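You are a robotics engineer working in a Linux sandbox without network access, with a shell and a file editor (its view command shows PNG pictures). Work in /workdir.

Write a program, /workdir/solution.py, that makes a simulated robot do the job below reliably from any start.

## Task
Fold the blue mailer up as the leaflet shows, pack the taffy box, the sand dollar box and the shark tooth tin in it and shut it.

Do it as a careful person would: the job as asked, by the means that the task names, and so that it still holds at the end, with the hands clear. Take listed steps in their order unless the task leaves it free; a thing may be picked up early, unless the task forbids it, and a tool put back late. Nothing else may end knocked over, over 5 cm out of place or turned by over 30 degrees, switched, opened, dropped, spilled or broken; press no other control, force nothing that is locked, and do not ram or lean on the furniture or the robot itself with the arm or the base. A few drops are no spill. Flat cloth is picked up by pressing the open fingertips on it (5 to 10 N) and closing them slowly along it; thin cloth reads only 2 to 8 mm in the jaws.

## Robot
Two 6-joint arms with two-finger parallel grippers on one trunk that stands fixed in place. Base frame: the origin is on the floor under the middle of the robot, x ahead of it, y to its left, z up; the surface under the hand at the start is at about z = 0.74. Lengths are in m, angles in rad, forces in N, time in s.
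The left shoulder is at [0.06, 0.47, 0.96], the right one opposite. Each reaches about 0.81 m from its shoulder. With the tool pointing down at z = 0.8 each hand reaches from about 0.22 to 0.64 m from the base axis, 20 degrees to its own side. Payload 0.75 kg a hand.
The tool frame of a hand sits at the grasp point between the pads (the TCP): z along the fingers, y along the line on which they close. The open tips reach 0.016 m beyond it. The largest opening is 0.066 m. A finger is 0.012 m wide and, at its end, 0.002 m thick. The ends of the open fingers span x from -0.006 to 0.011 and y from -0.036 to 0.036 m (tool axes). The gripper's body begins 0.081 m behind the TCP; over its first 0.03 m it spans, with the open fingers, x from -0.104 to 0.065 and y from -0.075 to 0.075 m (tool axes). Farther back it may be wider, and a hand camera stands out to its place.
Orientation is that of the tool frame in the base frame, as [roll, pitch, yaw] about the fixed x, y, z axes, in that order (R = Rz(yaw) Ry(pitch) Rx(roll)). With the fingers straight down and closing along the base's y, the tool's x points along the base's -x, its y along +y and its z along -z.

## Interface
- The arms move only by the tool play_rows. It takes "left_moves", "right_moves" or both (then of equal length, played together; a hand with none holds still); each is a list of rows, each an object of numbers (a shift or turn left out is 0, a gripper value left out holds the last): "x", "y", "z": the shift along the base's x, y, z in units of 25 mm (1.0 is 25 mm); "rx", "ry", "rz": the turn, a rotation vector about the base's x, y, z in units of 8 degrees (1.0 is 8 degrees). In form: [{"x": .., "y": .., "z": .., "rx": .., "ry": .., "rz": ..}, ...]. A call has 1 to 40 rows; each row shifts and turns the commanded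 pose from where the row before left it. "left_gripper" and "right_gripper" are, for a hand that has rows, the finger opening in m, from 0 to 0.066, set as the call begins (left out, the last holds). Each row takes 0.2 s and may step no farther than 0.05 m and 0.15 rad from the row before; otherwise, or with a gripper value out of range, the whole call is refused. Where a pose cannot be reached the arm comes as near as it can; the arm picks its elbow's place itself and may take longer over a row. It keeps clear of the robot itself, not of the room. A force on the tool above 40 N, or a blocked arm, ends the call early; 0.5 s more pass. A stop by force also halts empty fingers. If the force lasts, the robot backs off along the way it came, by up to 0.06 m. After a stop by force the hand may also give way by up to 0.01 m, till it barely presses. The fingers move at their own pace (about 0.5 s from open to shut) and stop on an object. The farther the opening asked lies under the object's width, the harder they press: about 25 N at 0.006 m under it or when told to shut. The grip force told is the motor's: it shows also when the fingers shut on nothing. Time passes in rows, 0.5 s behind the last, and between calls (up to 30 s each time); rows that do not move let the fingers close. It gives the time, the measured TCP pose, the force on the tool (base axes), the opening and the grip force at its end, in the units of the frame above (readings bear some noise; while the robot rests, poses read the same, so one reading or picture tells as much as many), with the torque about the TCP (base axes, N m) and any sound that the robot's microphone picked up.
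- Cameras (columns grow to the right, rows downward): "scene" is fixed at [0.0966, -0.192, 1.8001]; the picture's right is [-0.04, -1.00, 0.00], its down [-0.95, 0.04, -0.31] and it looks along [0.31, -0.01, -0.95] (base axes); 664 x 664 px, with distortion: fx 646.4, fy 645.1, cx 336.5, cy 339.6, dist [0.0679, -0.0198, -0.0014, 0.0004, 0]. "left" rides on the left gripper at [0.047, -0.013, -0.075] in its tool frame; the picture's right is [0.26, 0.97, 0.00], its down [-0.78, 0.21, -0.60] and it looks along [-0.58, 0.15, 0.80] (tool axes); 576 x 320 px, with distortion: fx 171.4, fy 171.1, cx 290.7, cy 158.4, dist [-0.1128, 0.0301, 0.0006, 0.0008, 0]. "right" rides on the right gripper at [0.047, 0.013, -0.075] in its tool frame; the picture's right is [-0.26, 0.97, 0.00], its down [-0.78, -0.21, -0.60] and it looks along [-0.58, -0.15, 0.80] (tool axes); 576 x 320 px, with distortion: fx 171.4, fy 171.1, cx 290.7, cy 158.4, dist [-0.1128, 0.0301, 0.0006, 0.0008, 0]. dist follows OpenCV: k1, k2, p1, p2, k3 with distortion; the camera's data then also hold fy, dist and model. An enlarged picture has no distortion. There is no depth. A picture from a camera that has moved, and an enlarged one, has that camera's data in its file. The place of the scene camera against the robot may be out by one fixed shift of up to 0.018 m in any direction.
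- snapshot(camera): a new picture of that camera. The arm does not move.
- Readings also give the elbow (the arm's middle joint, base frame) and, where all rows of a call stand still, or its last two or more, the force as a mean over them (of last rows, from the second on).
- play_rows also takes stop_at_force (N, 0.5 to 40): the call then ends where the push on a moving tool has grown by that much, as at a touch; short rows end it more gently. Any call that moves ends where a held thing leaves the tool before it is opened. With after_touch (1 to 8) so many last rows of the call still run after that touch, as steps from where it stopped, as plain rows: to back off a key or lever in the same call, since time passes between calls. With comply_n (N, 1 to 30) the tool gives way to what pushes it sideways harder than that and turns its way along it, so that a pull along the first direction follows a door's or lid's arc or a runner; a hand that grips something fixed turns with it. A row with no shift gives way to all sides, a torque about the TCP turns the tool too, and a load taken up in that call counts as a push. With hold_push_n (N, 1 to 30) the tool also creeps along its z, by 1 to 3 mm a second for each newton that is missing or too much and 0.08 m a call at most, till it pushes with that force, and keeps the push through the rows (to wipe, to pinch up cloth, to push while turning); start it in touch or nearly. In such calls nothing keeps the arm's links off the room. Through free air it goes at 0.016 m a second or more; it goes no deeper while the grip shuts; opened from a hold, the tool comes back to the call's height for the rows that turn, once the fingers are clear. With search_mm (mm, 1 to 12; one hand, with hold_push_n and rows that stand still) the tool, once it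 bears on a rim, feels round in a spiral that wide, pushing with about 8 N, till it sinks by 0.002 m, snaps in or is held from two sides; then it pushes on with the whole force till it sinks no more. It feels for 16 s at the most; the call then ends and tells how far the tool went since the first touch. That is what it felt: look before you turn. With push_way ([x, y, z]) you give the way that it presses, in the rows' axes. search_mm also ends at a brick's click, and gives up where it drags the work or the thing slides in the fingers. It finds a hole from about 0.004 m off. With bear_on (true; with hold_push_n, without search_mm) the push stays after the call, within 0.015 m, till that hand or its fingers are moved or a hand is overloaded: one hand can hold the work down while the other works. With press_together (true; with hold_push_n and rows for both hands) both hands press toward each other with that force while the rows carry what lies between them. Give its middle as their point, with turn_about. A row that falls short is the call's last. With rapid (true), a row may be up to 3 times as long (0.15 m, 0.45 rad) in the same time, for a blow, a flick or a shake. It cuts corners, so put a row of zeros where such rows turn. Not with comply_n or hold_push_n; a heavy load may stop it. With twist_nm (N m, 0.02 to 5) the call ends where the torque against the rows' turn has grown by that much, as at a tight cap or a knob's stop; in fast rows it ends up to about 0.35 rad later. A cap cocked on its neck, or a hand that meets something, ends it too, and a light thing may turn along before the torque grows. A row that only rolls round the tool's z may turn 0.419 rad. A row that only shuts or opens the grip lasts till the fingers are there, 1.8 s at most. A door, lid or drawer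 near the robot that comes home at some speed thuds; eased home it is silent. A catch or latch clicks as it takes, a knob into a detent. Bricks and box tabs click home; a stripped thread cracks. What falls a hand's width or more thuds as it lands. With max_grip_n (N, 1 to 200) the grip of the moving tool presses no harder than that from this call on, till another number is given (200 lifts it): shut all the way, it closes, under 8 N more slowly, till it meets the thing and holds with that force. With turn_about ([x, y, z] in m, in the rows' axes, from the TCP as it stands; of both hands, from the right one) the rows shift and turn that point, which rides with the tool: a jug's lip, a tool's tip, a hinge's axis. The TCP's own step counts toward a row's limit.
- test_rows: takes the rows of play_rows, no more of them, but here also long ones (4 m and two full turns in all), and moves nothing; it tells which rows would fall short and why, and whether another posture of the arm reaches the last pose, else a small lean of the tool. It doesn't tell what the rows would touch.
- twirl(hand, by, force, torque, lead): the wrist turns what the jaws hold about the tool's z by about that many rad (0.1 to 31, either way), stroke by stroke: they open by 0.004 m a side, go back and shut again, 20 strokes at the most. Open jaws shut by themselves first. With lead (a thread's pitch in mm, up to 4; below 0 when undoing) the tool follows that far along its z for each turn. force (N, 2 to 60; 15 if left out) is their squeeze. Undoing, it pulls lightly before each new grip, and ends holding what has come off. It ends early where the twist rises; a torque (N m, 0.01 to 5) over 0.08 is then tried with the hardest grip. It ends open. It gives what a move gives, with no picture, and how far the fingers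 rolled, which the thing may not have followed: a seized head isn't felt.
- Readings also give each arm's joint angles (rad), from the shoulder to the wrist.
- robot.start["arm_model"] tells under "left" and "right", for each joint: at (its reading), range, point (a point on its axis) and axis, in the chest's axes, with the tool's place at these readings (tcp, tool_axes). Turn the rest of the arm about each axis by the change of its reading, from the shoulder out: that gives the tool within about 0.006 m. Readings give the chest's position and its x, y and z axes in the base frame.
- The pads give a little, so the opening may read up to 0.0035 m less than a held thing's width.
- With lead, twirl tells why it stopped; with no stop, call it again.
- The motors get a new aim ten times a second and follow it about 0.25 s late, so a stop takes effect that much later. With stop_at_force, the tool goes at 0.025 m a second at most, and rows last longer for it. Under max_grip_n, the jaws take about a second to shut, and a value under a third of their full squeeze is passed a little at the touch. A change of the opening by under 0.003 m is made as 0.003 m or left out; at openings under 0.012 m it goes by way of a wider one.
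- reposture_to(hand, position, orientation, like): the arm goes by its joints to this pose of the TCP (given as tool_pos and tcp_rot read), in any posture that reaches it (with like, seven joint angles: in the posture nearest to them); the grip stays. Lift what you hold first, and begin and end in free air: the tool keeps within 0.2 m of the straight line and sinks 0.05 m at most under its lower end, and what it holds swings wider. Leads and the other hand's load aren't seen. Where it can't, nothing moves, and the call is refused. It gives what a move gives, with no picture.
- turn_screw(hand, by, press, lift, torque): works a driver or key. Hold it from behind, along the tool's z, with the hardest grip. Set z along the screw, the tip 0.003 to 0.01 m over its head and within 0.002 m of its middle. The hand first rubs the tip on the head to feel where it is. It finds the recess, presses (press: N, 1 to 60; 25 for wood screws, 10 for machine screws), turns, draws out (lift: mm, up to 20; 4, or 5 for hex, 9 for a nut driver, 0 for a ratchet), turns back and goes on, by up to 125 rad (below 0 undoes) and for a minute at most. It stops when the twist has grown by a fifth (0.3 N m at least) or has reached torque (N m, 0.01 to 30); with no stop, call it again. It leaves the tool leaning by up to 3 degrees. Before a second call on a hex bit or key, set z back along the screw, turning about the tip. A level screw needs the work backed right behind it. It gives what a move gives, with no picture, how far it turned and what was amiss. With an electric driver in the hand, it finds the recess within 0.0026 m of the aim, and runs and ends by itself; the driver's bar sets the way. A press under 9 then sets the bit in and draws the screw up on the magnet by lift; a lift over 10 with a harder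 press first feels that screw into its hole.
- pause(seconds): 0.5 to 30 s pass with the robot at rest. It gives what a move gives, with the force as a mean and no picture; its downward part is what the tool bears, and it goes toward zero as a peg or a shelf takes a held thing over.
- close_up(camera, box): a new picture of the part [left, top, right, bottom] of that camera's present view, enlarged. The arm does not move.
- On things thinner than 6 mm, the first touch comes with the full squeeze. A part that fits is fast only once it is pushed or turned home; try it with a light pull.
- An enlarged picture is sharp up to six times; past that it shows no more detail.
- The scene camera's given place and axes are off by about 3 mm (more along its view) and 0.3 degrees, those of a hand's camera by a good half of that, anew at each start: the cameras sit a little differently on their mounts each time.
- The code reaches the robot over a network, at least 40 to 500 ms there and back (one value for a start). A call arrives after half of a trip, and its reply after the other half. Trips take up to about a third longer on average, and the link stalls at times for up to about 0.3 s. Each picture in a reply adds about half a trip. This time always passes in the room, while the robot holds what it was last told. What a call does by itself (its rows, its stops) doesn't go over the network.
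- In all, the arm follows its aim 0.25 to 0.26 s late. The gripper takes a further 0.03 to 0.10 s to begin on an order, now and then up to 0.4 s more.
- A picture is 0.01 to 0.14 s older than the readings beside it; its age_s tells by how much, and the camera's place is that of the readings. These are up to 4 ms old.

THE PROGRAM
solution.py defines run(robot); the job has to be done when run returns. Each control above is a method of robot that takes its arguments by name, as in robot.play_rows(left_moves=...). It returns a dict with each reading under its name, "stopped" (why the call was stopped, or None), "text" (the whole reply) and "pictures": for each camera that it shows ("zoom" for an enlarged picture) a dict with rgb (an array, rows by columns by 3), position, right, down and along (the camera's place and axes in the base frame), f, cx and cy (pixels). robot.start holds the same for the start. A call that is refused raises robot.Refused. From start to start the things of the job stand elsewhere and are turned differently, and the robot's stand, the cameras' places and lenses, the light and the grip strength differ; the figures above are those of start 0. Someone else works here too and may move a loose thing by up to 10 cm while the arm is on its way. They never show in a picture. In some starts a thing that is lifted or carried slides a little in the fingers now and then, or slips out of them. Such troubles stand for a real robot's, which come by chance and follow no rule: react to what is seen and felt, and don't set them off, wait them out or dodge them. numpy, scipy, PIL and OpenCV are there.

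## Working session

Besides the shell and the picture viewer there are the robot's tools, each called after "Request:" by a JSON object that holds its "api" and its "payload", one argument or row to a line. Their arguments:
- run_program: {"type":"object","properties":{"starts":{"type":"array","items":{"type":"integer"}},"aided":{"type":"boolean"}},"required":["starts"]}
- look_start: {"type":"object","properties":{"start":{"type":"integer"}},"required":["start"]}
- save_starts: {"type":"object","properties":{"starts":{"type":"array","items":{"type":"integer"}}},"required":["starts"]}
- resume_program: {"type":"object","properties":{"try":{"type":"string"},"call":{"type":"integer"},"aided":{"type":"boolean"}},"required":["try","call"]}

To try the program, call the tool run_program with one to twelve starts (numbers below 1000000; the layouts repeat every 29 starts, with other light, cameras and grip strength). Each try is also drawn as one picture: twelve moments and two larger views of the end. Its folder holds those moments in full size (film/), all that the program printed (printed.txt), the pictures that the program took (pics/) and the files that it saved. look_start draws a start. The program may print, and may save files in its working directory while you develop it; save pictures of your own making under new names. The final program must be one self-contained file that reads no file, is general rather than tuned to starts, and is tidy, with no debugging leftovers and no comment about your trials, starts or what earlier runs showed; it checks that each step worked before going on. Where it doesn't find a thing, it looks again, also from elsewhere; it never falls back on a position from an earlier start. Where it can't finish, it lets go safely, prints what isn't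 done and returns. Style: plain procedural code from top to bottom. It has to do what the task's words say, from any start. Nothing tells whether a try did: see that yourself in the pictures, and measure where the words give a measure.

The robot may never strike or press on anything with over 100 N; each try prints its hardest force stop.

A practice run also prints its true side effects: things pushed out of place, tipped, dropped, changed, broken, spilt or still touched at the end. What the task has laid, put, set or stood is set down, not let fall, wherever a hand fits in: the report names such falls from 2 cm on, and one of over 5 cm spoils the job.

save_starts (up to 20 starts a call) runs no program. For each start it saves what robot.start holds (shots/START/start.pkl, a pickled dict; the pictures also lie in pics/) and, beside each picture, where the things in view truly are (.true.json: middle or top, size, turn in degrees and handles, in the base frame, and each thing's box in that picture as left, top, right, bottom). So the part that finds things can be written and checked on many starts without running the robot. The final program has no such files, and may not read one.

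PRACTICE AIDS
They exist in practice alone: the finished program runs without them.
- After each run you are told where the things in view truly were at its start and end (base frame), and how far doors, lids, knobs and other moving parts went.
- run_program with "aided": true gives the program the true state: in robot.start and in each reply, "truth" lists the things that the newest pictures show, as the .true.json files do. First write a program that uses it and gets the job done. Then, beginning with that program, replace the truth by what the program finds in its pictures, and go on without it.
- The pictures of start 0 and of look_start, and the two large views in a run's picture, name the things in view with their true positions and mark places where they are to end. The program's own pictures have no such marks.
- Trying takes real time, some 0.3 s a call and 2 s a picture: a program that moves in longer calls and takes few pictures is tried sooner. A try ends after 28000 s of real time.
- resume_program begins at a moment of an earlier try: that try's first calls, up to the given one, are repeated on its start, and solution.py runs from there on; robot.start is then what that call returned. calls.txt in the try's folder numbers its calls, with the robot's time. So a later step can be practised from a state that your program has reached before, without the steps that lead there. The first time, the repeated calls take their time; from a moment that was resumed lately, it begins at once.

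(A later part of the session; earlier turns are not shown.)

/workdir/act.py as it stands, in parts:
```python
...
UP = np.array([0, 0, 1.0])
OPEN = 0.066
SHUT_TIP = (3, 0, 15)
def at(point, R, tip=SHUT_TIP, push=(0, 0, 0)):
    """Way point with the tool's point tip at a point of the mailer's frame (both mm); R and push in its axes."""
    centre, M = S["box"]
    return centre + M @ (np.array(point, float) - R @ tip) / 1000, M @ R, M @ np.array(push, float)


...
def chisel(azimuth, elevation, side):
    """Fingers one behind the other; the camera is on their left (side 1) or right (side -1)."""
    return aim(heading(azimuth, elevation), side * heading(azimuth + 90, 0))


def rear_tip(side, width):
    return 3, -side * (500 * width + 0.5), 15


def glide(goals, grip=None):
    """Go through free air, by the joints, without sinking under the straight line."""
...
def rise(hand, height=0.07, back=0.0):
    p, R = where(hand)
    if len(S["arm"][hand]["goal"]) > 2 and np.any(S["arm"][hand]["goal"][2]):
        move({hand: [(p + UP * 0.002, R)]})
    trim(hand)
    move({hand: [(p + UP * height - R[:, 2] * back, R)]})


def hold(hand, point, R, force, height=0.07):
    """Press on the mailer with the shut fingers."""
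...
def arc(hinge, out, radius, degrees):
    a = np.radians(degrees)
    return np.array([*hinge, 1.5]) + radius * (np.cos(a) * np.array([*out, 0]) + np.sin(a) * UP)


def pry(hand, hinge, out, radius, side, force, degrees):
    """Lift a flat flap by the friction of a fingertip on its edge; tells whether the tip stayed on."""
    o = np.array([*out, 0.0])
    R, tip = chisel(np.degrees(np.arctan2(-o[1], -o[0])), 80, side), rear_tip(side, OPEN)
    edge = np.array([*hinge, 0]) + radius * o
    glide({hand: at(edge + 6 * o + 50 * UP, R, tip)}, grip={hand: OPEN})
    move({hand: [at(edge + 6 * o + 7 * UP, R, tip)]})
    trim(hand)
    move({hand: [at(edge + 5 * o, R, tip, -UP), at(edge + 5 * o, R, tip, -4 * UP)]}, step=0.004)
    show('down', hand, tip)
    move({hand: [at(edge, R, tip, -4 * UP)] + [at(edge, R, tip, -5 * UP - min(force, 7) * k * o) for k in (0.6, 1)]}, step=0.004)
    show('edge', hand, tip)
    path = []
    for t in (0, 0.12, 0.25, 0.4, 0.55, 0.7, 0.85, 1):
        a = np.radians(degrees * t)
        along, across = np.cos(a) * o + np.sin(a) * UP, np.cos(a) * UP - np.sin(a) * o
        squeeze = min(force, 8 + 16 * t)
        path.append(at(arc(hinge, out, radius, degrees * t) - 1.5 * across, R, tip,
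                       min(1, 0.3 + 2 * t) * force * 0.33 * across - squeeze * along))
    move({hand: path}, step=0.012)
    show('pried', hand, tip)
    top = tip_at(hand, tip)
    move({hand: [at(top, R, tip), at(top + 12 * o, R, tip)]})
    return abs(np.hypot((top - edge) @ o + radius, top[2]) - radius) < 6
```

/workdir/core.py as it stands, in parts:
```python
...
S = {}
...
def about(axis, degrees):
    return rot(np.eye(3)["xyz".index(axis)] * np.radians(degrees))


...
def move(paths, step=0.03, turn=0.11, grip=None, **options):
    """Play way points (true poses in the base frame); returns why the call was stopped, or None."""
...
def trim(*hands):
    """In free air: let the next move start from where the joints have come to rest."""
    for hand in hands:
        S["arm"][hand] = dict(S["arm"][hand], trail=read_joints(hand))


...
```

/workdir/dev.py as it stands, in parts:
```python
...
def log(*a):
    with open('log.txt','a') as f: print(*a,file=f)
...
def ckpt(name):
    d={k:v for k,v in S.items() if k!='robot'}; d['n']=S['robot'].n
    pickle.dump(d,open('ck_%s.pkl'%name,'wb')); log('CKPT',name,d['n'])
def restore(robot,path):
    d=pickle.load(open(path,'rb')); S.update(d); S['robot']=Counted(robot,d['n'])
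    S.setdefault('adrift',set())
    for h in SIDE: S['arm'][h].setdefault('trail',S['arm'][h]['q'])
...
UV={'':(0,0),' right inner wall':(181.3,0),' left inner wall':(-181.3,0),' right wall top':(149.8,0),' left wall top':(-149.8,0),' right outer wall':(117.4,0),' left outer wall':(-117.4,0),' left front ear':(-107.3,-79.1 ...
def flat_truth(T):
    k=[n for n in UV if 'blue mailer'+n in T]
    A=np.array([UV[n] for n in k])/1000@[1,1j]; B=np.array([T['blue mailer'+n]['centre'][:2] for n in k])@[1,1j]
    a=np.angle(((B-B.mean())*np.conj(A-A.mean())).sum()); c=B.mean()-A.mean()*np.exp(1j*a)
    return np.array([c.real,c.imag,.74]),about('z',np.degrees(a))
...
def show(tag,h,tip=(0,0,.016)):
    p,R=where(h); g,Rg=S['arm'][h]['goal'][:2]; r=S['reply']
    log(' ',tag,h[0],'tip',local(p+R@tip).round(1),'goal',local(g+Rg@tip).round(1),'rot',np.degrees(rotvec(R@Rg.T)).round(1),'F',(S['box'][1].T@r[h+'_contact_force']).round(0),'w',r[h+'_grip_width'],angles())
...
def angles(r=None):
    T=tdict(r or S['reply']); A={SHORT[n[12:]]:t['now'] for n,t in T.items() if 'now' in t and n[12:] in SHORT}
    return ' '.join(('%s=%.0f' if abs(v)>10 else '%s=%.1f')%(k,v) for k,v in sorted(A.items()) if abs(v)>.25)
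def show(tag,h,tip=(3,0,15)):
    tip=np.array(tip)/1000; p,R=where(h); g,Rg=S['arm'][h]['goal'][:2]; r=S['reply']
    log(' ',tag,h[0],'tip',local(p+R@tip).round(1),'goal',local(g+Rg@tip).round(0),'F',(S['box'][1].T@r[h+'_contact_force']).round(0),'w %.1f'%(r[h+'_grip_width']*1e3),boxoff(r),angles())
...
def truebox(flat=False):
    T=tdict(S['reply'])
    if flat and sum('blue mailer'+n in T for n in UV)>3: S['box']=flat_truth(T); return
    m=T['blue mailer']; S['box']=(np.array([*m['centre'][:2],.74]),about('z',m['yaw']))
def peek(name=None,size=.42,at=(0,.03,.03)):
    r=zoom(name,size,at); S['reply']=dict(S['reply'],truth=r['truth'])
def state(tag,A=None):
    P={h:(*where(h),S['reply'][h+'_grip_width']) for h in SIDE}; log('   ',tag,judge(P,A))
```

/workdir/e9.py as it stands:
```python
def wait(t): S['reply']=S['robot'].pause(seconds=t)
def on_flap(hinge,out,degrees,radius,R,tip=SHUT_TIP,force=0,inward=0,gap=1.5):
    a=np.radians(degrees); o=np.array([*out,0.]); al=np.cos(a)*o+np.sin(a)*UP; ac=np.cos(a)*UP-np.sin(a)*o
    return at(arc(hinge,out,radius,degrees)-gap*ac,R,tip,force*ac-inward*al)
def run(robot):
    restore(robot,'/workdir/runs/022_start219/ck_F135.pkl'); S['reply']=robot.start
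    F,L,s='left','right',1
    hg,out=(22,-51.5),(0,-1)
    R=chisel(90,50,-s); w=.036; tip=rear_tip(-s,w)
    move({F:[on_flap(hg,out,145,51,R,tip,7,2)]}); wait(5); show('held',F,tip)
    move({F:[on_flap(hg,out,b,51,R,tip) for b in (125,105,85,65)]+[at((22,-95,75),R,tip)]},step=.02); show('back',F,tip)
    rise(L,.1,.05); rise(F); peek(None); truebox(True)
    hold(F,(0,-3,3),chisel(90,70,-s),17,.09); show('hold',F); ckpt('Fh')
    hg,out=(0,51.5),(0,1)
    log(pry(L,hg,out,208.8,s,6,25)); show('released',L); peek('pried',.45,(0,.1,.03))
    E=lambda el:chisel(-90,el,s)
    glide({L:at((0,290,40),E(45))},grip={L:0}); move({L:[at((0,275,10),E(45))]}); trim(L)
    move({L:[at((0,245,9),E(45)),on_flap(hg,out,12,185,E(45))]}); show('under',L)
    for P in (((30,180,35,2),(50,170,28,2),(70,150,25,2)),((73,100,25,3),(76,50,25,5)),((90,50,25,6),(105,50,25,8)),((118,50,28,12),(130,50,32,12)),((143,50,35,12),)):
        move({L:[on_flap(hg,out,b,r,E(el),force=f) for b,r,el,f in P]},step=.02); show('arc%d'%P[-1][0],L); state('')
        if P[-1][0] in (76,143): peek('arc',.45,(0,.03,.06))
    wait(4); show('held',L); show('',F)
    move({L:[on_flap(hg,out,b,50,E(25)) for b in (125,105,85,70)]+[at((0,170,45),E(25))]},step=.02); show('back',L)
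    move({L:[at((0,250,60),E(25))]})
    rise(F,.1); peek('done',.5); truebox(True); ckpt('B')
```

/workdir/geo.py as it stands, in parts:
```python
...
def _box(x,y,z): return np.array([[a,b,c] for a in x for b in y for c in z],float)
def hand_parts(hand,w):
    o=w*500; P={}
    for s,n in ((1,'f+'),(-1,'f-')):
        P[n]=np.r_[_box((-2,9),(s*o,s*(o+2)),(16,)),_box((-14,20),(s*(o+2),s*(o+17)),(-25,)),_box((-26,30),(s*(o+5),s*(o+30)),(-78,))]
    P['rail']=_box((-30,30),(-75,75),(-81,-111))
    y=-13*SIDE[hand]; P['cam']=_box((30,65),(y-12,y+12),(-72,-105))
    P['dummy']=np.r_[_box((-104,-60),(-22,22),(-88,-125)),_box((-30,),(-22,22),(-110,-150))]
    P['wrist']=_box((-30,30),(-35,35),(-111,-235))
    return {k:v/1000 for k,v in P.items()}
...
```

Request:
{"api": "resume_program", "payload": {
  "try": "022_start219",
  "call": 137
}}

```text
start 219: the program ran to its end; ended at 228 s after 9 calls; force stops 0; side effects: none; picture: runs/025_start219/film.png
truly, at the start (base frame, m): blue mailer middle [0.371, -0.011, 0.741], turned -85.0 degrees; taffy box middle [0.487, 0.23, 0.748], turned 107.0 degrees; blue mailer inside top [0.375, -0.011, 0.743], turned -85.0 degrees; sand dollar box middle [0.391, -0.309, 0.748], turned -140.0 degrees; shark tooth tin middle [0.523, -0.211, 0.748], turned 101.0 degrees; blue mailer left wall top middle [0.359, 0.138, 0.741], turned to -0.0 degrees (shut 90.0, open 0.0); blue mailer left outer wall middle [0.362, 0.106, 0.741], turned to -0.0 degrees (shut 90.0, open 0.0); blue mailer left back ear middle [0.441, 0.103, 0.741], turned to 0.0 degrees (shut 90.0, open 0.0); blue mailer left inner wall middle [0.356, 0.17, 0.741], turned to -0.0 degrees (shut 90.0, open 0.0); blue mailer left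 front ear middle [0.284, 0.089, 0.741], turned to -0.0 degrees (shut 90.0, open 0.0); blue mailer left lid wing middle [0.522, 0.1, 0.741], turned to 0.0 degrees (shut 90.0, open 0.0); blue mailer back wall middle [0.452, -0.004, 0.741], turned to -0.0 degrees (shut 90.0, open 0.0); blue mailer front wall middle [0.292, -0.018, 0.741], turned to 0.0 degrees (shut 90.0, open 0.0); blue mailer lid middle [0.53, 0.002, 0.741], turned to -0.0 degrees (shut 90.0, open 0.0); blue mailer right front ear middle [0.302, -0.125, 0.741], turned to -0.0 degrees (shut 90.0, open 0.0); blue mailer right wall top middle [0.384, -0.16, 0.741], turned to -0.0 degrees (shut 90.0, open 0.0)
truly, at the end (base frame, m): blue mailer middle [0.394, 0.037, 0.741], turned -172.0 degrees; taffy box middle [0.42, 0.422, 0.748], turned 90.0 degrees; blue mailer inside top [0.394, 0.033, 0.743], turned -172.0 degrees; sand dollar box middle [0.343, -0.431, 0.748], turned -180.0 degrees; shark tooth tin middle [0.459, -0.432, 0.748], turned 75.0 degrees; blue mailer front wall middle [0.385, 0.097, 0.769], turned to 71.6 degrees (shut 90.0, open 0.0); blue mailer left front ear middle [0.492, 0.111, 0.768], turned to -1.2 degrees (shut 90.0, open 0.0); blue mailer right front ear middle [0.279, 0.083, 0.768], turned to -1.2 degrees (shut 90.0, open 0.0); blue mailer left outer wall middle [0.51, 0.052, 0.742], turned to 0.1 degrees (shut 90.0, open 0.0); blue mailer left wall top middle [0.542, 0.057, 0.742], turned to 0.2 degrees (shut 90.0, open 0.0); blue mailer left inner wall middle [0.573, 0.061, 0.742], turned to -0.0 degrees (shut 90.0, open 0.0); blue mailer right outer wall middle [0.277, 0.021, 0.742], turned to 0.1 degrees (shut 90.0, open 0.0); blue mailer back wall middle [0.404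, -0.043, 0.742], turned to 0.0 degrees (shut 90.0, open 0.0); blue mailer left back ear middle [0.51, -0.027, 0.742], turned to 0.0 degrees (shut 90.0, open 0.0); blue mailer right wall top middle [0.245, 0.017, 0.742], turned to 0.2 degrees (shut 90.0, open 0.0); blue mailer tuck flap middle [0.425, -0.196, 0.742], turned to 0.0 degrees (shut 90.0, open 0.0)
truly, parts that move: blue mailer left wall top turns from 90 (shut) to 0 (open) degrees: -0 at the start, -0 to 0.2 on the way, 0.2 at the end; blue mailer left outer wall turns from 90 (shut) to 0 (open) degrees: -0 at the start, -0 to 0.1 on the way, 0.1 at the end; blue mailer left back ear turns from 90 (shut) to 0 (open) degrees: 0 at the start, 0 to 0 on the way, 0 at the end; blue mailer left inner wall turns from 90 (shut) to 0 (open) degrees: -0 at the start, -0 to -0 on the way, -0 at the end; blue mailer left front ear turns from 90 (shut) to 0 (open) degrees: -0 at the start, -4.1 to -0 on the way, -1.2 at the end; blue mailer left lid wing turns from 90 (shut) to 0 (open) degrees: 0 at the start, 0 to 0 on the way, 0 at the end; blue mailer back wall turns from 90 (shut) to 0 (open) degrees: -0 at the start, -0 to 0.2 on the way, 0 at the end; blue mailer front wall turns from 90 (shut) to 0 (open) degrees: 0 at the start, 0 to 137.1 on the way, 71.6 at the end
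```

```bash
cd /workdir && ./V 2 760
```

```text
[ 0.1632 -0.9033  1.4159] [ 0.3108  0.7356 -0.6019]
```

View /workdir/m0.png

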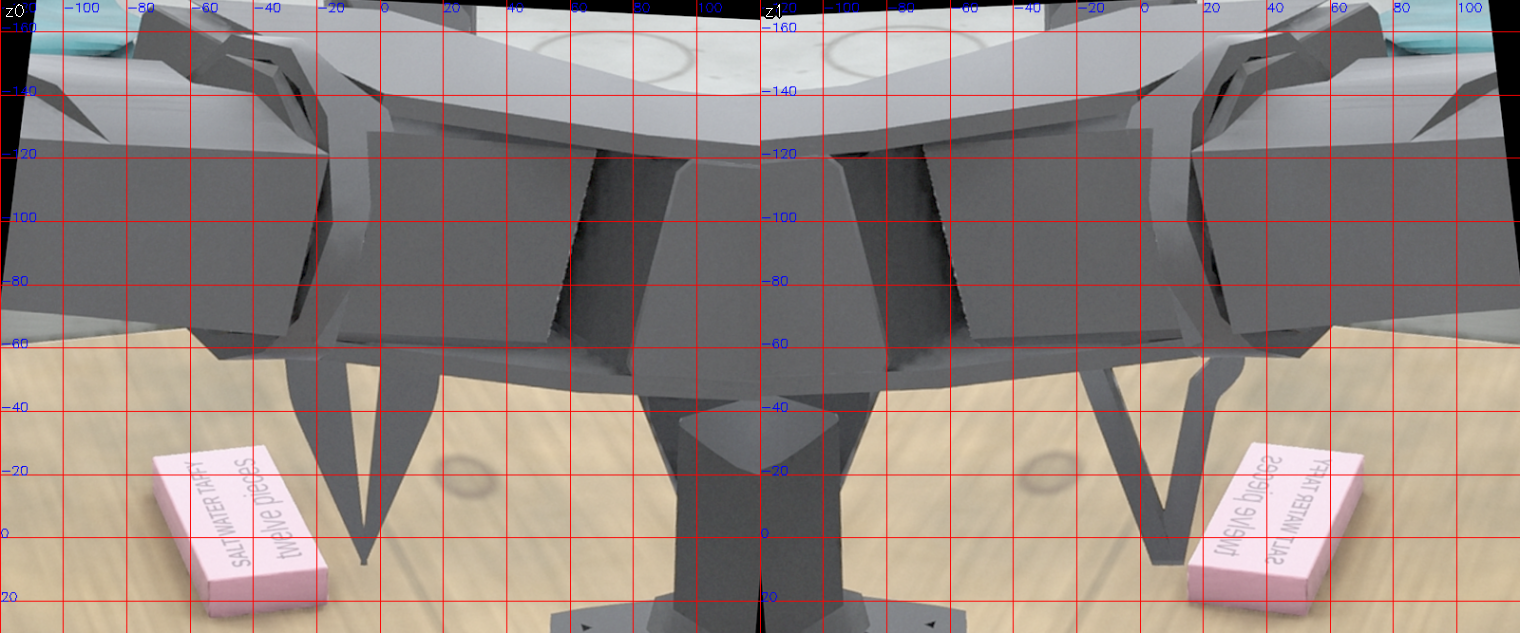

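```bash
cd /workdir && python3 - <<'EOF'
s=open('geo.py').read()
s=s.replace("P[n]=np.r_[_box((-2,9),(s*o,s*(o+2)),(16,)),_box((-14,20),(s*(o+2),s*(o+17)),(-25,)),_box((-26,30),(s*(o+5),s*(o+30)),(-78,))]","P[n]=np.r_[_box((-2,9),(s*o,s*(o+1.5)),(16,)),_box((-18,24),(s*(o+3),s*(o+23)),(-33,)),_box((-28,30),(s*(o+6),s*(o+31)),(-62,-78))]")
open('geo.py','w').write(s)
s=open('act.py').read()
s=s.replace("""    move({hand: [at(edge, R, tip, -4 * UP)] + [at(edge, R, tip, -5 * UP - min(force, 7) * k * o) for k in (0.6, 1)]}, step=0.004)""","""    move({hand: [at(edge + 5 * o, R, tip, -1.5 * UP)] + [at(edge, R, tip, -2 * UP - 7 * k * o) for k in (0.3, 0.7, 1)]}, step=0.004)""")
open('act.py','w').write(s)
s=open('e9.py').read()
s=s.replace("hold(F,(0,-3,3),chisel(90,70,-s),17,.09); show('hold',F); ckpt('Fh')","hold(F,(0,5,3),chisel(90,72,-s),17,.09); show('hold',F); truebox(True); ckpt('Fh')")
s=s.replace("208.8,s,6,25","208.8,s,7,25")
s=s.replace(",((143,50,35,12),)):","):")
s=s.replace("(130,50,32,12))","(130,50,28,12))").replace("in (76,143)","in (76,130)")
s=s.replace("    wait(4); show('held',L); show('',F)\n","    rise(F,.03,.12); show('alone',L)\n    move({L:[on_flap(hg,out,146,50,E(40),force=8,inward=2)]},step=.01); show('arc',L); wait(5); show('held',L); peek('held',.45,(0,.03,.06))\n")
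s=s.replace("rise(F,.1); peek('done'","peek('done'")
open('e9.py','w').write(s)
EOF
./mk core.py dev.py see.py geo.py act.py items.py e9.py
```

```text
(no output)
```

Request:
{"api": "resume_program", "payload": {
  "try": "022_start219",
  "call": 137,
  "aided": true
}}

```text
start 219: the program ran to its end; ended at 266 s after 34 calls; force stops 0; side effects: none; picture: runs/026_start219/film.png
truly, at the start (base frame, m): blue mailer middle [0.371, -0.011, 0.741], turned -85.0 degrees; taffy box middle [0.487, 0.23, 0.748], turned 107.0 degrees; blue mailer inside top [0.375, -0.011, 0.743], turned -85.0 degrees; sand dollar box middle [0.391, -0.309, 0.748], turned -140.0 degrees; shark tooth tin middle [0.523, -0.211, 0.748], turned 101.0 degrees; blue mailer left wall top middle [0.359, 0.138, 0.741], turned to -0.0 degrees (shut 90.0, open 0.0); blue mailer left outer wall middle [0.362, 0.106, 0.741], turned to -0.0 degrees (shut 90.0, open 0.0); blue mailer left back ear middle [0.441, 0.103, 0.741], turned to 0.0 degrees (shut 90.0, open 0.0); blue mailer left inner wall middle [0.356, 0.17, 0.741], turned to -0.0 degrees (shut 90.0, open 0.0); blue mailer left front ear middle [0.284, 0.089, 0.741], turned to -0.0 degrees (shut 90.0, open 0.0); blue mailer left lid wing middle [0.522, 0.1, 0.741], turned to 0.0 degrees (shut 90.0, open 0.0); blue mailer back wall middle [0.452, -0.004, 0.741], turned to -0.0 degrees (shut 90.0, open 0.0); blue mailer front wall middle [0.292, -0.018, 0.741], turned to 0.0 degrees (shut 90.0, open 0.0); blue mailer lid middle [0.53, 0.002, 0.741], turned to -0.0 degrees (shut 90.0, open 0.0); blue mailer right front ear middle [0.302, -0.125, 0.741], turned to -0.0 degrees (shut 90.0, open 0.0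); blue mailer right wall top middle [0.384, -0.16, 0.741], turned to -0.0 degrees (shut 90.0, open 0.0)
truly, at the end (base frame, m): blue mailer middle [0.393, 0.037, 0.741], turned -172.0 degrees; blue mailer inside top [0.394, 0.033, 0.743], turned -172.0 degrees; sand dollar box middle [0.343, -0.431, 0.748], turned -180.0 degrees; shark tooth tin middle [0.459, -0.432, 0.748], turned 75.0 degrees; blue mailer tuck flap middle [0.425, -0.196, 0.743], turned to 1.0 degrees (shut 90.0, open 0.0); blue mailer lid middle [0.415, -0.121, 0.742], turned to 0.5 degrees (shut 90.0, open 0.0); blue mailer front wall middle [0.386, 0.091, 0.77], turned to 83.8 degrees (shut 90.0, open 0.0); blue mailer left lid wing middle [0.512, -0.108, 0.742], turned to -0.0 degrees (shut 90.0, open 0.0); blue mailer right lid wing middle [0.317, -0.134, 0.742], turned to 0.0 degrees (shut 90.0, open 0.0); blue mailer left front ear middle [0.492, 0.108, 0.769], turned to -7.3 degrees (shut 90.0, open 0.0); blue mailer right front ear middle [0.28, 0.079, 0.769], turned to -7.3 degrees (shut 90.0, open 0.0); blue mailer back wall middle [0.404, -0.043, 0.741], turned to -0.0 degrees (shut 90.0, open 0.0); blue mailer left outer wall middle [0.51, 0.052, 0.742], turned to 0.1 degrees (shut 90.0, open 0.0); blue mailer right outer wall middle [0.277, 0.021, 0.742], turned to 0.1 degrees (shut 90.0, open 0.0); blue mailer left wall top middle [0.542, 0.057, 0.742], turned to 0.2 degrees (shut 90.0, open 0.0); blue mailer left back ear middle [0.51, -0.027, 0.742], turned to 0.0 degrees (shut 90.0, open 0.0)
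truly, parts that move: blue mailer left wall top turns from 90 (shut) to 0 (open) degrees: -0 at the start, -0 to 0.2 on the way, 0.2 at the end; blue mailer left outer wall turns from 90 (shut) to 0 (open) degrees: -0 at the start, -0 to 0.1 on the way, 0.1 at the end; blue mailer left back ear turns from 90 (shut) to 0 (open) degrees: 0 at the start, 0 to 0 on the way, 0 at the end; blue mailer left inner wall turns from 90 (shut) to 0 (open) degrees: -0 at the start, -0 to -0 on the way, -0 at the end; blue mailer left front ear turns from 90 (shut) to 0 (open) degrees: -0 at the start, -21.1 to -0 on the way, -7.3 at the end; blue mailer left lid wing turns from 90 (shut) to 0 (open) degrees: 0 at the start, 0 to 0 on the way, -0 at the end; blue mailer back wall turns from 90 (shut) to 0 (open) degrees: -0 at the start, -0 to 0.2 on the way, -0 at the end; blue mailer front wall turns from 90 (shut) to 0 (open) degrees: 0 at the start, 0 to 144 on the way, 83.8 at the end
```

```bash
cd /workdir && ./V 3 450
```

```text
  held l tip [ 22.3 -11.   30.6] goal [ 22. -11.  32.] F [ 4. -8. 10.] w 35.4 box(0 2 1 y0 t0) F=144 lFE=-21 rFE=-21
  back l tip [ 21.9 -94.4  74.7] goal [ 22. -95.  75.] F [-7.  8. -8.] w 35.5 box(0 2 1 y0 t0) F=84 lFE=-7.3 rFE=-7.3
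None box d(0 2 2) yaw 0 tilt 0 F=84 lFE=-7 rFE=-7
  hold l tip [1. 5. 3.] goal [-0.  5.  3.] F [-0.  1. 21.] w 0.0 box(-0 -6 1 y1 t0) F=84 lFE=-7.3 rFE=-7.3
CKPT Fh 147
  down r tip [  1.  267.5  -0.1] goal [  0. 265.   0.] F [-3. -1. 11.] w 65.9 box(-0 -6 1 y0 t0) F=84 lFE=-7.3 rFE=-7.3
  edge r tip [  1.7 254.5   0.4] goal [  0. 260.   0.] F [7. 8. 3.] w 65.9 box(1 -6 1 y0 t0) F=84 lFE=-7.3 rFE=-7.3
  pried r tip [  7.3 223.7  88.8] goal [ -0. 241.  88.] F [ 0. -1. -7.] w 65.9 box(1 -6 1 y0 t0) F=84 Lid=0.5 Tuck=1.0 lFE=-7.3 rFE=-7.3
False
  released r tip [  7.7 203.3  93.5] goal [  7. 203.  95.] F [-12.  -6.  -4.] w 65.9 box(1 -6 1 y0 t0) F=84 Lid=0.5 Tuck=1.0 lFE=-7.3 rFE=-7.3
pried box d(1 -6 1) yaw 0 tilt 0 F=84 Tuck=1 lFE=-7 rFE=-7
  under r tip [ -0.8 233.6  38.7] goal [ -0. 233.  38.] F [-10.  -1.  -9.] w 0.0 box(1 -6 1 y0 t0) F=84 Lid=0.5 Tuck=1.0 lFE=-7.3 rFE=-7.3
  arc70 r tip [  3.  101.7 143.9] goal [ -0. 104. 142.] F [8. 4. 4.] w 0.0 box(1 -6 1 y0 t0) F=84 Lid=0.5 lFE=-7.3 rFE=-7.3
     l q=[-49  47  79 -15  41 -45] reach 0.503 low 72 xmin 328 | r q=[ 29  33 101  85  58 -38] reach 0.429 low 116 xmin 353 | hands 54 rail/f+
  arc76 r tip [ 6.3 56.8 54.4] goal [-0. 65. 50.] F [8. 5. 6.] w 0.0 box(1 -6 1 y0 t0) F=84 Lid=0.5 lFE=-7.3 rFE=-7.3
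     l q=[-49  47  79 -16  41 -45] reach 0.502 low 71 xmin 328 | r q=[ 34  47  95  94  55 -48] reach 0.452 low 26 xmin 344 | hands 33 f-/f-
arc box d(1 -6 1) yaw 0 tilt 0 F=84 lFE=-7 rFE=-7
  arc105 r tip [14.1 26.4 50.7] goal [-0. 40. 50.] F [8. 6. 6.] w 0.0 box(1 -6 1 y0 t0) F=84 Lid=0.5 lFE=-7.3 rFE=-7.3
     l q=[-49  47  79 -16  41 -45] reach 0.502 low 71 xmin 328 | r q=[ 38  49  92  95  53 -46] reach 0.462 low 23 xmin 334 | hands 10 f-/f-
  arc130 r tip [20.6  9.1 30.7] goal [-0. 21. 41.] F [8. 7. 5.] w 0.0 box(1 -6 1 y0 t0) F=84 Lid=0.5 lFE=-7.3 rFE=-7.3
     l q=[-49  46  79 -15  40 -45] reach 0.502 low 72 xmin 328 | r q=[ 41  51  88  91  49 -41] reach 0.474 low 11 xmin 326 | hands -0 f-/f+
arc box d(1 -6 1) yaw 0 tilt 0 F=84 lFE=-7 rFE=-7
  alone r tip [20.1  8.7 30.7] goal [-0. 21. 41.] F [7. 6. 5.] w 0.0 box(1 -6 1 y0 t0) F=84 Lid=0.5 lFE=-7.3 rFE=-7.3
  arc r tip [11.3 12.5 15.1] goal [-0. 11. 31.] F [ 0. -0. -8.] w 0.0 box(1 -6 1 y0 t0) F=84 Lid=0.5 lFE=-7.3 rFE=-7.3
  held r tip [ 9.6 11.7 17.2] goal [-0. 11. 31.] F [-2. -1. -7.] w 0.0 box(1 -6 1 y0 t0) F=84 Lid=0.5 lFE=-7.3 rFE=-7.3
held box d(1 -6 1) yaw 0 tilt 0 F=84 lFE=-7 rFE=-7
  back r tip [  0.5 171.6  43.4] goal [  0. 170.  45.] F [-10.  -3. -10.] w 0.0 box(1 -6 1 y0 t0) F=84 Lid=0.5 Tuck=1.0 lFE=-7.3 rFE=-7.3
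done box d(1 -6 1) yaw 0 tilt 0 F=84 Tuck=1 lFE=-7 rFE=-7
CKPT B 171
```

View /workdir/m0.png

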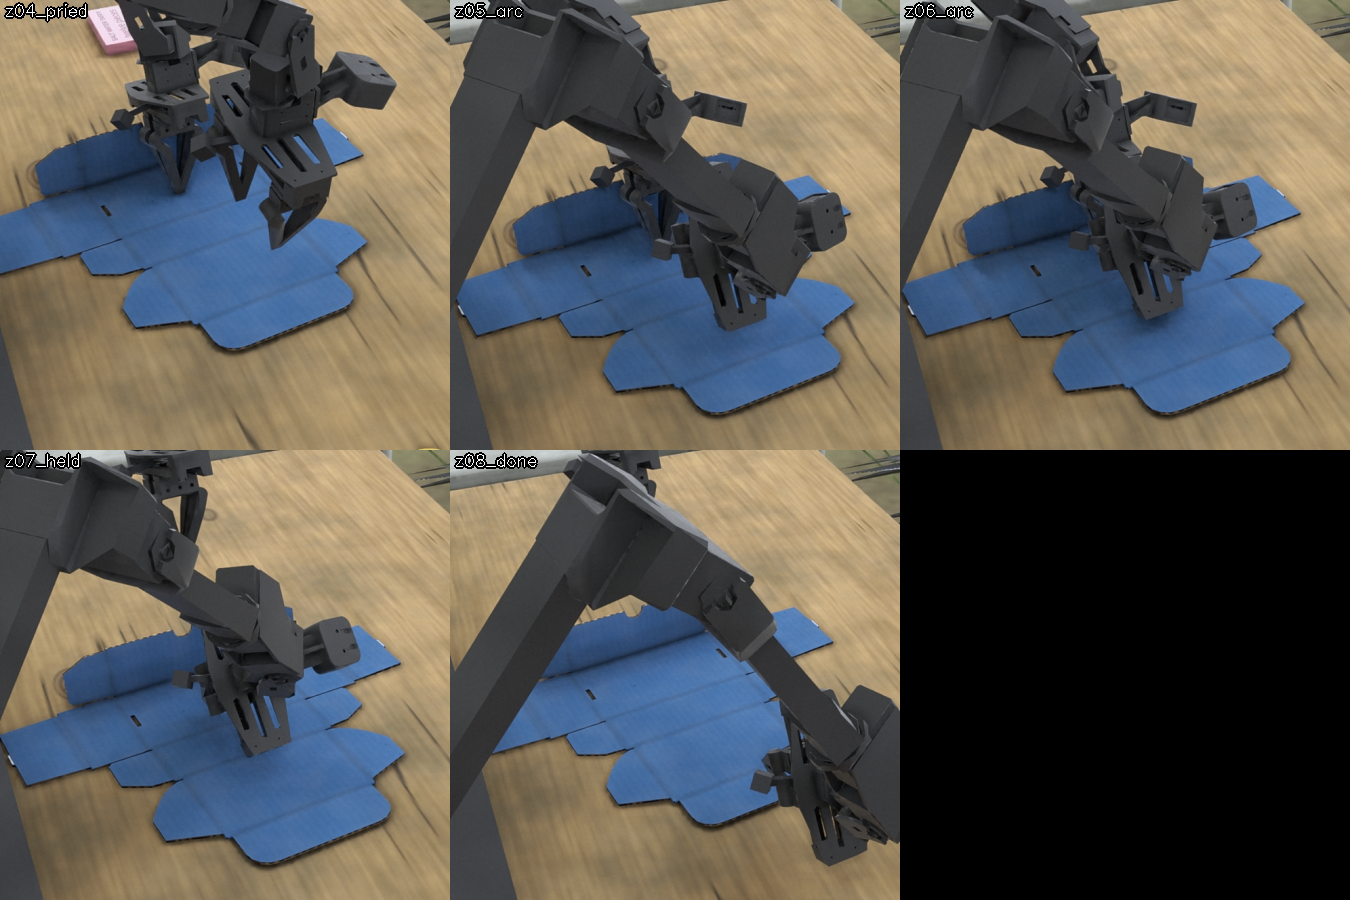

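```bash
cd /workdir && python3 - <<'EOF'
s=open('dev.py').read()
s=s.replace("k=[n for n in UV if 'blue mailer'+n in T]\n","k=[n for n in UV if 'blue mailer'+n in T and T['blue mailer'+n]['centre'][2]<.7445 and abs(T['blue mailer'+n].get('now',0))<3]\n    if len(k)<3: m=T['blue mailer']; return np.array([*m['centre'][:2],.74]),about('z',m['yaw'])\n")
s=s.replace("if abs(v)>.25)","if abs(v)>.9)")
open('dev.py','w').write(s)
s=open('e9.py').read()
s=s.replace("log(pry(L,hg,out,208.8,s,7,25)); show('released',L); peek('pried',.45,(0,.1,.03))","ok=pry(L,hg,out,208.8,s,9,25); show('released',L); peek('pried',.45,(0,.1,.03))\n    if not ok: return")
s=s.replace("; state('')\n","\n")
open('e9.py','w').write(s)
EOF
./mk core.py dev.py see.py geo.py act.py items.py e9.py
```

```text
(no output)
```

Request:
{"api": "resume_program", "payload": {
  "try": "022_start219",
  "call": 137,
  "aided": true
}}

```text
start 219: the program ran to its end; ended at 266 s after 34 calls; force stops 0; side effects: none; picture: runs/027_start219/film.png
truly, at the start (base frame, m): blue mailer middle [0.371, -0.011, 0.741], turned -85.0 degrees; taffy box middle [0.487, 0.23, 0.748], turned 107.0 degrees; blue mailer inside top [0.375, -0.011, 0.743], turned -85.0 degrees; sand dollar box middle [0.391, -0.309, 0.748], turned -140.0 degrees; shark tooth tin middle [0.523, -0.211, 0.748], turned 101.0 degrees; blue mailer left wall top middle [0.359, 0.138, 0.741], turned to -0.0 degrees (shut 90.0, open 0.0); blue mailer left outer wall middle [0.362, 0.106, 0.741], turned to -0.0 degrees (shut 90.0, open 0.0); blue mailer left back ear middle [0.441, 0.103, 0.741], turned to 0.0 degrees (shut 90.0, open 0.0); blue mailer left inner wall middle [0.356, 0.17, 0.741], turned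 to -0.0 degrees (shut 90.0, open 0.0); blue mailer left front ear middle [0.284, 0.089, 0.741], turned to -0.0 degrees (shut 90.0, open 0.0); blue mailer left lid wing middle [0.522, 0.1, 0.741], turned to 0.0 degrees (shut 90.0, open 0.0); blue mailer back wall middle [0.452, -0.004, 0.741], turned to -0.0 degrees (shut 90.0, open 0.0); blue mailer front wall middle [0.292, -0.018, 0.741], turned to 0.0 degrees (shut 90.0, open 0.0); blue mailer lid middle [0.53, 0.002, 0.741], turned to -0.0 degrees (shut 90.0, open 0.0); blue mailer right front ear middle [0.302, -0.125, 0.741], turned to -0.0 degrees (shut 90.0, open 0.0); blue mailer right wall top middle [0.384, -0.16, 0.741], turned to -0.0 degrees (shut 90.0, open 0.0)
truly, at the end (base frame, m): blue mailer middle [0.393, 0.038, 0.742], turned -172.0 degrees; blue mailer inside top [0.394, 0.034, 0.743], turned -172.0 degrees; sand dollar box middle [0.343, -0.431, 0.748], turned -180.0 degrees; shark tooth tin middle [0.459, -0.432, 0.748], turned 75.0 degrees; blue mailer tuck flap middle [0.425, -0.194, 0.745], turned to 0.4 degrees (shut 90.0, open 0.0); blue mailer lid middle [0.415, -0.12, 0.743], turned to 1.5 degrees (shut 90.0, open 0.0); blue mailer front wall middle [0.386, 0.092, 0.77], turned to 83.7 degrees (shut 90.0, open 0.0); blue mailer left lid wing middle [0.512, -0.107, 0.743], turned to 0.0 degrees (shut 90.0, open 0.0); blue mailer right lid wing middle [0.318, -0.134, 0.743], turned to -0.0 degrees (shut 90.0, open 0.0); blue mailer left front ear middle [0.491, 0.109, 0.769], turned to -7.3 degrees (shut 90.0, open 0.0); blue mailer right front ear middle [0.279, 0.08, 0.769], turned to -7.3 degrees (shut 90.0, open 0.0); blue mailer back wall middle [0.404, -0.042, 0.741], turned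 to 0.1 degrees (shut 90.0, open 0.0); blue mailer left outer wall middle [0.509, 0.054, 0.742], turned to 0.1 degrees (shut 90.0, open 0.0); blue mailer right outer wall middle [0.277, 0.022, 0.742], turned to 0.1 degrees (shut 90.0, open 0.0); blue mailer left wall top middle [0.541, 0.058, 0.742], turned to 0.2 degrees (shut 90.0, open 0.0); blue mailer right wall top middle [0.245, 0.017, 0.742], turned to 0.2 degrees (shut 90.0, open 0.0)
truly, parts that move: blue mailer left wall top turns from 90 (shut) to 0 (open) degrees: -0 at the start, -0 to 0.2 on the way, 0.2 at the end; blue mailer left outer wall turns from 90 (shut) to 0 (open) degrees: -0 at the start, -0 to 0.1 on the way, 0.1 at the end; blue mailer left back ear turns from 90 (shut) to 0 (open) degrees: 0 at the start, 0 to 0 on the way, 0 at the end; blue mailer left inner wall turns from 90 (shut) to 0 (open) degrees: -0 at the start, -0 to -0 on the way, -0 at the end; blue mailer left front ear turns from 90 (shut) to 0 (open) degrees: -0 at the start, -21.1 to -0 on the way, -7.3 at the end; blue mailer left lid wing turns from 90 (shut) to 0 (open) degrees: 0 at the start, 0 to 0 on the way, 0 at the end; blue mailer back wall turns from 90 (shut) to 0 (open) degrees: -0 at the start, -0 to 11.3 on the way, 0.1 at the end; blue mailer front wall turns from 90 (shut) to 0 (open) degrees: 0 at the start, 0 to 144 on the way, 83.7 at the end
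```

```bash
cd /workdir && ./V 3 450
```

```text
  held l tip [ 22.3 -11.   30.6] goal [ 22. -11.  32.] F [ 4. -8. 10.] w 35.4 box(0 2 1 y0 t0) F=144 lFE=-21 rFE=-21
  back l tip [ 21.9 -94.3  74.3] goal [ 22. -95.  75.] F [-7.  8. -8.] w 35.5 box(0 2 1 y0 t0) F=84 lFE=-7.3 rFE=-7.3
None box d(0 2 2) yaw 0 tilt 0 F=84 lFE=-7 rFE=-7
  hold l tip [0.6 5.4 3. ] goal [0. 5. 3.] F [-2.  3. 22.] w 0.0 box(-1 1 1 y0 t0) F=84 lFE=-7.3 rFE=-7.3
CKPT Fh 147
  down r tip [  0.8 267.   -0.1] goal [  0. 265.   0.] F [ 1.  1. 11.] w 65.9 box(1 -1 1 y0 t0) F=84 lFE=-7.3 rFE=-7.3
  edge r tip [  0.8 259.3   0.3] goal [  0. 260.   0.] F [6. 9. 3.] w 65.9 box(1 -1 1 y0 t0) F=84 lFE=-7.3 rFE=-7.3
  pried r tip [ -0.1 235.5  90.8] goal [  0. 241.  88.] F [-1.  6. -5.] w 65.9 box(0 -2 1 y0 t0) B=11 F=84 Lid=18 Tuck=6.5 lFE=-7.3 rFE=-7.3
  released r tip [ -0.  215.7  96.1] goal [ -0. 215.  97.] F [-12.  -6.  -3.] w 65.9 box(0 -2 1 y0 t0) F=84 Lid=1.5 lFE=-7.3 rFE=-7.3
pried box d(0 -2 1) yaw 0 tilt 0 F=84 Lid=2 lFE=-7 rFE=-7
  under r tip [ -2.4 233.6  39.4] goal [ -0. 233.  38.] F [-10.  -3.  -8.] w 0.0 box(0 -2 1 y0 t0) F=84 Lid=1.5 lFE=-7.3 rFE=-7.3
  arc70 r tip [  3.2 101.1 143.9] goal [  0. 104. 142.] F [9. 5. 3.] w 0.0 box(0 -2 1 y0 t0) F=84 Lid=1.5 lFE=-7.3 rFE=-7.3
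  arc76 r tip [ 5.8 56.1 54.8] goal [ 0. 65. 50.] F [8. 5. 6.] w 0.0 box(0 -2 1 y0 t0) F=84 Lid=1.5 lFE=-7.3 rFE=-7.3
arc box d(0 -2 1) yaw 0 tilt 0 F=84 Lid=2 lFE=-7 rFE=-7
  arc105 r tip [13.8 26.6 50.3] goal [ 0. 40. 50.] F [8. 6. 5.] w 0.0 box(0 -2 1 y0 t0) F=84 Lid=1.5 lFE=-7.3 rFE=-7.3
  arc130 r tip [21.3  9.2 30.7] goal [ 0. 21. 41.] F [9. 7. 6.] w 0.0 box(0 -2 1 y0 t0) F=84 Lid=1.5 lFE=-7.3 rFE=-7.3
arc box d(0 -2 1) yaw 0 tilt 0 F=84 Lid=2 lFE=-7 rFE=-7
  alone r tip [20.8  8.8 30.7] goal [ 0. 21. 41.] F [8. 6. 4.] w 0.0 box(0 -2 2 y0 t0) F=84 Lid=1.5 lFE=-7.3 rFE=-7.3
  arc r tip [10.5 12.7 15.3] goal [-0. 11. 31.] F [-1.  0. -7.] w 0.0 box(0 -2 2 y0 t0) F=84 Lid=1.5 lFE=-7.3 rFE=-7.3
  held r tip [ 8.2 12.2 17.1] goal [-0. 11. 31.] F [-0. -1. -6.] w 0.0 box(0 -2 2 y0 t0) F=84 Lid=1.5 lFE=-7.3 rFE=-7.3
held box d(0 -2 2) yaw 0 tilt 0 F=84 Lid=2 lFE=-7 rFE=-7
  back r tip [ -0.1 171.9  43.8] goal [ -0. 170.  45.] F [ -8.  -3. -10.] w 0.0 box(0 -2 2 y0 t0) F=84 Lid=1.5 lFE=-7.3 rFE=-7.3
done box d(0 -2 2) yaw 0 tilt 0 F=84 Lid=2 lFE=-7 rFE=-7
CKPT B 171
```

```bash
cd /workdir && python3 - <<'EOF'
s=open('e9.py').read()
a=s.index("    restore("); b=s.index("    hg,out=(0,51.5)")
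s=s[:a]+"    restore(robot,'/workdir/runs/027_start219/ck_Fh.pkl'); S['reply']=robot.start\n    F,L,s='left','right',1\n"+s[b:]
s=s.replace("208.8,s,9,25","208.8,s,8,42").replace("if not ok: return","if S['tang'].get('Lid',0)<8: return")
s=s.replace("at((0,290,40),E(45))","at((0,280,50),E(40))").replace("move({L:[at((0,275,10),E(45))]}); trim(L)\n","move({L:[at((0,265,15),E(40))]})\n")
s=s.replace("at((0,245,9),E(45)),on_flap(hg,out,12,185,E(45))","at((0,225,15),E(40)),on_flap(hg,out,15,165,E(35))").replace("(30,180,35,2),(50,170,28,2),(70,150,25,2)","(30,155,30,2),(50,145,25,2),(68,130,25,2)").replace("(73,100,25,3)","(70,90,25,3)")
open('e9.py','w').write(s)
s=open('act.py').read()
s=s.replace("    show('pried', hand, tip)\n","    wait(2)\n    show('pried', hand, tip)\n")
s=s.replace("def pry(",'''def wait(seconds):
    S["reply"] = S["robot"].pause(seconds=seconds)


def on_flap(hinge, out, degrees, radius, R, tip=SHUT_TIP, force=0, inward=0, gap=1.5):
    """Way point with the fingertip pushing on the outer face of a flap that stands at that angle."""
    a, o = np.radians(degrees), np.array([*out, 0.0])
    along, across = np.cos(a) * o + np.sin(a) * UP, np.cos(a) * UP - np.sin(a) * o
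    return at(arc(hinge, out, radius, degrees) - gap * across, R, tip, force * across - inward * along)


def pry(''')
open('act.py','w').write(s)
s=open('e9.py').read(); open('e9.py','w').write(s[s.index('def run'):])
EOF
./mk core.py dev.py see.py geo.py act.py items.py e9.py
```

```text
(no output)
```

Request:
{"api": "resume_program", "payload": {
  "try": "027_start219",
  "call": 147,
  "aided": true
}}

```text
start 219: the program ran to its end; ended at 242 s after 8 calls; force stops 0; side effects: shore mailer is still touched; picture: runs/028_start219/film.png
truly, at the start (base frame, m): blue mailer middle [0.371, -0.011, 0.741], turned -85.0 degrees; taffy box middle [0.487, 0.23, 0.748], turned 107.0 degrees; blue mailer inside top [0.375, -0.011, 0.743], turned -85.0 degrees; sand dollar box middle [0.391, -0.309, 0.748], turned -140.0 degrees; shark tooth tin middle [0.523, -0.211, 0.748], turned 101.0 degrees; blue mailer left wall top middle [0.359, 0.138, 0.741], turned to -0.0 degrees (shut 90.0, open 0.0); blue mailer left outer wall middle [0.362, 0.106, 0.741], turned to -0.0 degrees (shut 90.0, open 0.0); blue mailer left back ear middle [0.441, 0.103, 0.741], turned to 0.0 degrees (shut 90.0, open 0.0); blue mailer left inner wall middle [0.356, 0.17, 0.741], turned to -0.0 degrees (shut 90.0, open 0.0); blue mailer left front ear middle [0.284, 0.089, 0.741], turned to -0.0 degrees (shut 90.0, open 0.0); blue mailer left lid wing middle [0.522, 0.1, 0.741], turned to 0.0 degrees (shut 90.0, open 0.0); blue mailer back wall middle [0.452, -0.004, 0.741], turned to -0.0 degrees (shut 90.0, open 0.0); blue mailer front wall middle [0.292, -0.018, 0.741], turned to 0.0 degrees (shut 90.0, open 0.0); blue mailer lid middle [0.53,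 0.002, 0.741], turned to -0.0 degrees (shut 90.0, open 0.0); blue mailer right front ear middle [0.302, -0.125, 0.741], turned to -0.0 degrees (shut 90.0, open 0.0); blue mailer right wall top middle [0.384, -0.16, 0.741], turned to -0.0 degrees (shut 90.0, open 0.0)
truly, at the end (base frame, m): blue mailer middle [0.393, 0.037, 0.741], turned -172.0 degrees; taffy box middle [0.42, 0.422, 0.748], turned 90.0 degrees; blue mailer inside top [0.394, 0.033, 0.743], turned -172.0 degrees; sand dollar box middle [0.343, -0.431, 0.748], turned -180.0 degrees; shark tooth tin middle [0.459, -0.432, 0.748], turned 75.0 degrees; blue mailer front wall middle [0.386, 0.092, 0.77], turned to 83.7 degrees (shut 90.0, open 0.0); blue mailer back wall middle [0.404, -0.043, 0.741], turned to -0.0 degrees (shut 90.0, open 0.0); blue mailer left outer wall middle [0.51, 0.053, 0.742], turned to 0.0 degrees (shut 90.0, open 0.0); blue mailer left front ear middle [0.492, 0.109, 0.769], turned to -7.3 degrees (shut 90.0, open 0.0); blue mailer right outer wall middle [0.277, 0.022, 0.742], turned to 0.1 degrees (shut 90.0, open 0.0); blue mailer right front ear middle [0.279, 0.08, 0.769], turned to -7.3 degrees (shut 90.0, open 0.0); blue mailer left back ear middle [0.51, -0.026, 0.742], turned to 0.0 degrees (shut 90.0, open 0.0); blue mailer right back ear middle [0.297, -0.055, 0.742], turned to 0.0 degrees (shut 90.0, open 0.0); blue mailer left wall top middle [0.542, 0.058, 0.742], turned to 0.2 degrees (shut 90.0, open 0.0); blue mailer right wall top middle [0.245, 0.017, 0.742], turned to 0.2 degrees (shut 90.0, open 0.0); blue mailer lid middle [0.415, -0.12, 0.745], turned to 4.2 degrees (shut 90.0, open 0.0)
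truly, parts that move: blue mailer left wall top turns from 90 (shut) to 0 (open) degrees: -0 at the start, -0 to 0.2 on the way, 0.2 at the end; blue mailer left outer wall turns from 90 (shut) to 0 (open) degrees: -0 at the start, -0 to 0.1 on the way, 0 at the end; blue mailer left back ear turns from 90 (shut) to 0 (open) degrees: 0 at the start, 0 to 0 on the way, 0 at the end; blue mailer left inner wall turns from 90 (shut) to 0 (open) degrees: -0 at the start, -0 to -0 on the way, -0 at the end; blue mailer left front ear turns from 90 (shut) to 0 (open) degrees: -0 at the start, -21.1 to -0 on the way, -7.3 at the end; blue mailer left lid wing turns from 90 (shut) to 0 (open) degrees: 0 at the start, 0 to 0 on the way, 0 at the end; blue mailer back wall turns from 90 (shut) to 0 (open) degrees: -0 at the start, -0 to 0.2 on the way, -0 at the end; blue mailer front wall turns from 90 (shut) to 0 (open) degrees: 0 at the start, 0 to 144 on the way, 83.7 at the end
```

```bash
cd /workdir && ./V 3 450
```

```text
  down r tip [  0.5 267.3  -0.2] goal [  0. 265.   0.] F [5. 4. 9.] w 65.9 box(-0 0 1 y0 t0) F=84 lFE=-7.3 rFE=-7.3
  edge r tip [  0.4 259.3   0.4] goal [  0. 260.   0.] F [ 8. 10.  3.] w 65.9 box(1 -1 1 y0 t0) F=84 lFE=-7.3 rFE=-7.3
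  pried r tip [  9.6 190.  139.6] goal [  0. 208. 140.] F [ 2.  1. -4.] w 65.9 box(1 -1 1 y0 t0) F=84 Lid=4.2 lFE=-7.3 rFE=-7.3
  released r tip [  9.3 169.5 145.1] goal [ 10. 169. 145.] F [-13.  -9.  -1.] w 65.9 box(1 -1 1 y0 t0) F=84 Lid=4.2 lFE=-7.3 rFE=-7.3
pried box d(1 -1 1) yaw 0 tilt 0 F=84 Lid=4 lFE=-7 rFE=-7
```

```bash
cd /workdir && python3 - <<'EOF'
s=open('act.py').read()
a=s.index("def pry(")
s=s[:a]+'''def pry(hand, hinge, out, radius, side, force, degrees):
    """Lift a flat flap by the friction of a fingertip on its edge."""
    o = np.array([*out, 0.0])
    R, tip = chisel(np.degrees(np.arctan2(-o[1], -o[0])), 80, side), rear_tip(side, OPEN)
    edge = np.array([*hinge, 0]) + radius * o
    glide({hand: at(edge + 6 * o + 50 * UP, R, tip)}, grip={hand: OPEN})
    move({hand: [at(edge + 6 * o + 7 * UP, R, tip)]})
    trim(hand)
    move({hand: [at(edge + 5 * o, R, tip, -k * UP) for k in (1, 4, 1.5)]
          + [at(edge, R, tip, -2 * UP - 7 * k * o) for k in (0.3, 0.7, 1)]}, step=0.004)
    show('edge', hand, tip)
    move({hand: [on_flap(hinge, out, degrees * t, radius, R, tip, min(1, 0.3 + 2 * t) * 320 / radius * 0.8,
                         min(force, 8 + 16 * t)) for t in (0, 0.12, 0.25, 0.4, 0.55, 0.7, 0.85, 1)]}, step=0.012)
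    show('pried', hand, tip)
'''
open('act.py','w').write(s)
EOF
cat > e9.py <<'EOF'
def run(robot):
    restore(robot,'/workdir/runs/027_start219/ck_Fh.pkl'); S['reply']=robot.start
    F,L,s='left','right',1
    hg,out=(0,51.5),(0,1); E=lambda el:chisel(-90,el,s); tip=rear_tip(s,OPEN)
    pry(L,hg,out,208.8,s,8,8)
    move({L:[on_flap(hg,out,8,208,E(el),tip,1.5,7) for el in (65,50,40)]+[on_flap(hg,out,9,180,E(35),tip,1.5,2)]},step=.012); show('scoop',L,tip)
    move({L:[on_flap(hg,out,b,180,E(el),tip,1.8) for b,el in ((20,35),(35,38),(50,48),(65,60))]}); show('up',L,tip); state('up'); wait(3); show('held',L,tip)
    move({L:[on_flap(hg,out,b,r,E(el),tip) for b,r,el in ((50,185,48),(38,195,42),(36,235,42))]}); show('off',L,tip); peek('off',.45,(0,.1,.06))
    if S['tang'].get('B',0)<8: return
    move({L:[at((0,270,60),E(28))]},grip={L:0})
    move({L:[at((0,170,45),E(25))]}); show('under',L)
    for P in (((40,125,25,2),(55,115,25,3),(68,100,25,3)),((76,50,25,5),),((90,50,25,6),(105,50,25,9)),((118,50,28,12),(130,50,28,12))):
        move({L:[on_flap(hg,out,b,r,E(el),force=f) for b,r,el,f in P]},step=.02); show('arc%d'%P[-1][0],L)
        if P[-1][0] in (76,130): peek('arc',.45,(0,.03,.06))
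    rise(F,.03,.12); show('alone',L)
    move({L:[on_flap(hg,out,146,50,E(40),force=8,inward=2)]},step=.01); show('arc',L); wait(5); show('held',L); peek('held',.45,(0,.03,.06))
    move({L:[on_flap(hg,out,b,50,E(25)) for b in (125,105,85,70)]+[at((0,170,45),E(25))]},step=.02); show('back',L)
    move({L:[at((0,250,60),E(25))]})
    peek('done',.5); truebox(True); ckpt('B')
EOF
./mk core.py dev.py see.py geo.py act.py items.py e9.py
```

```text
(no output)
```

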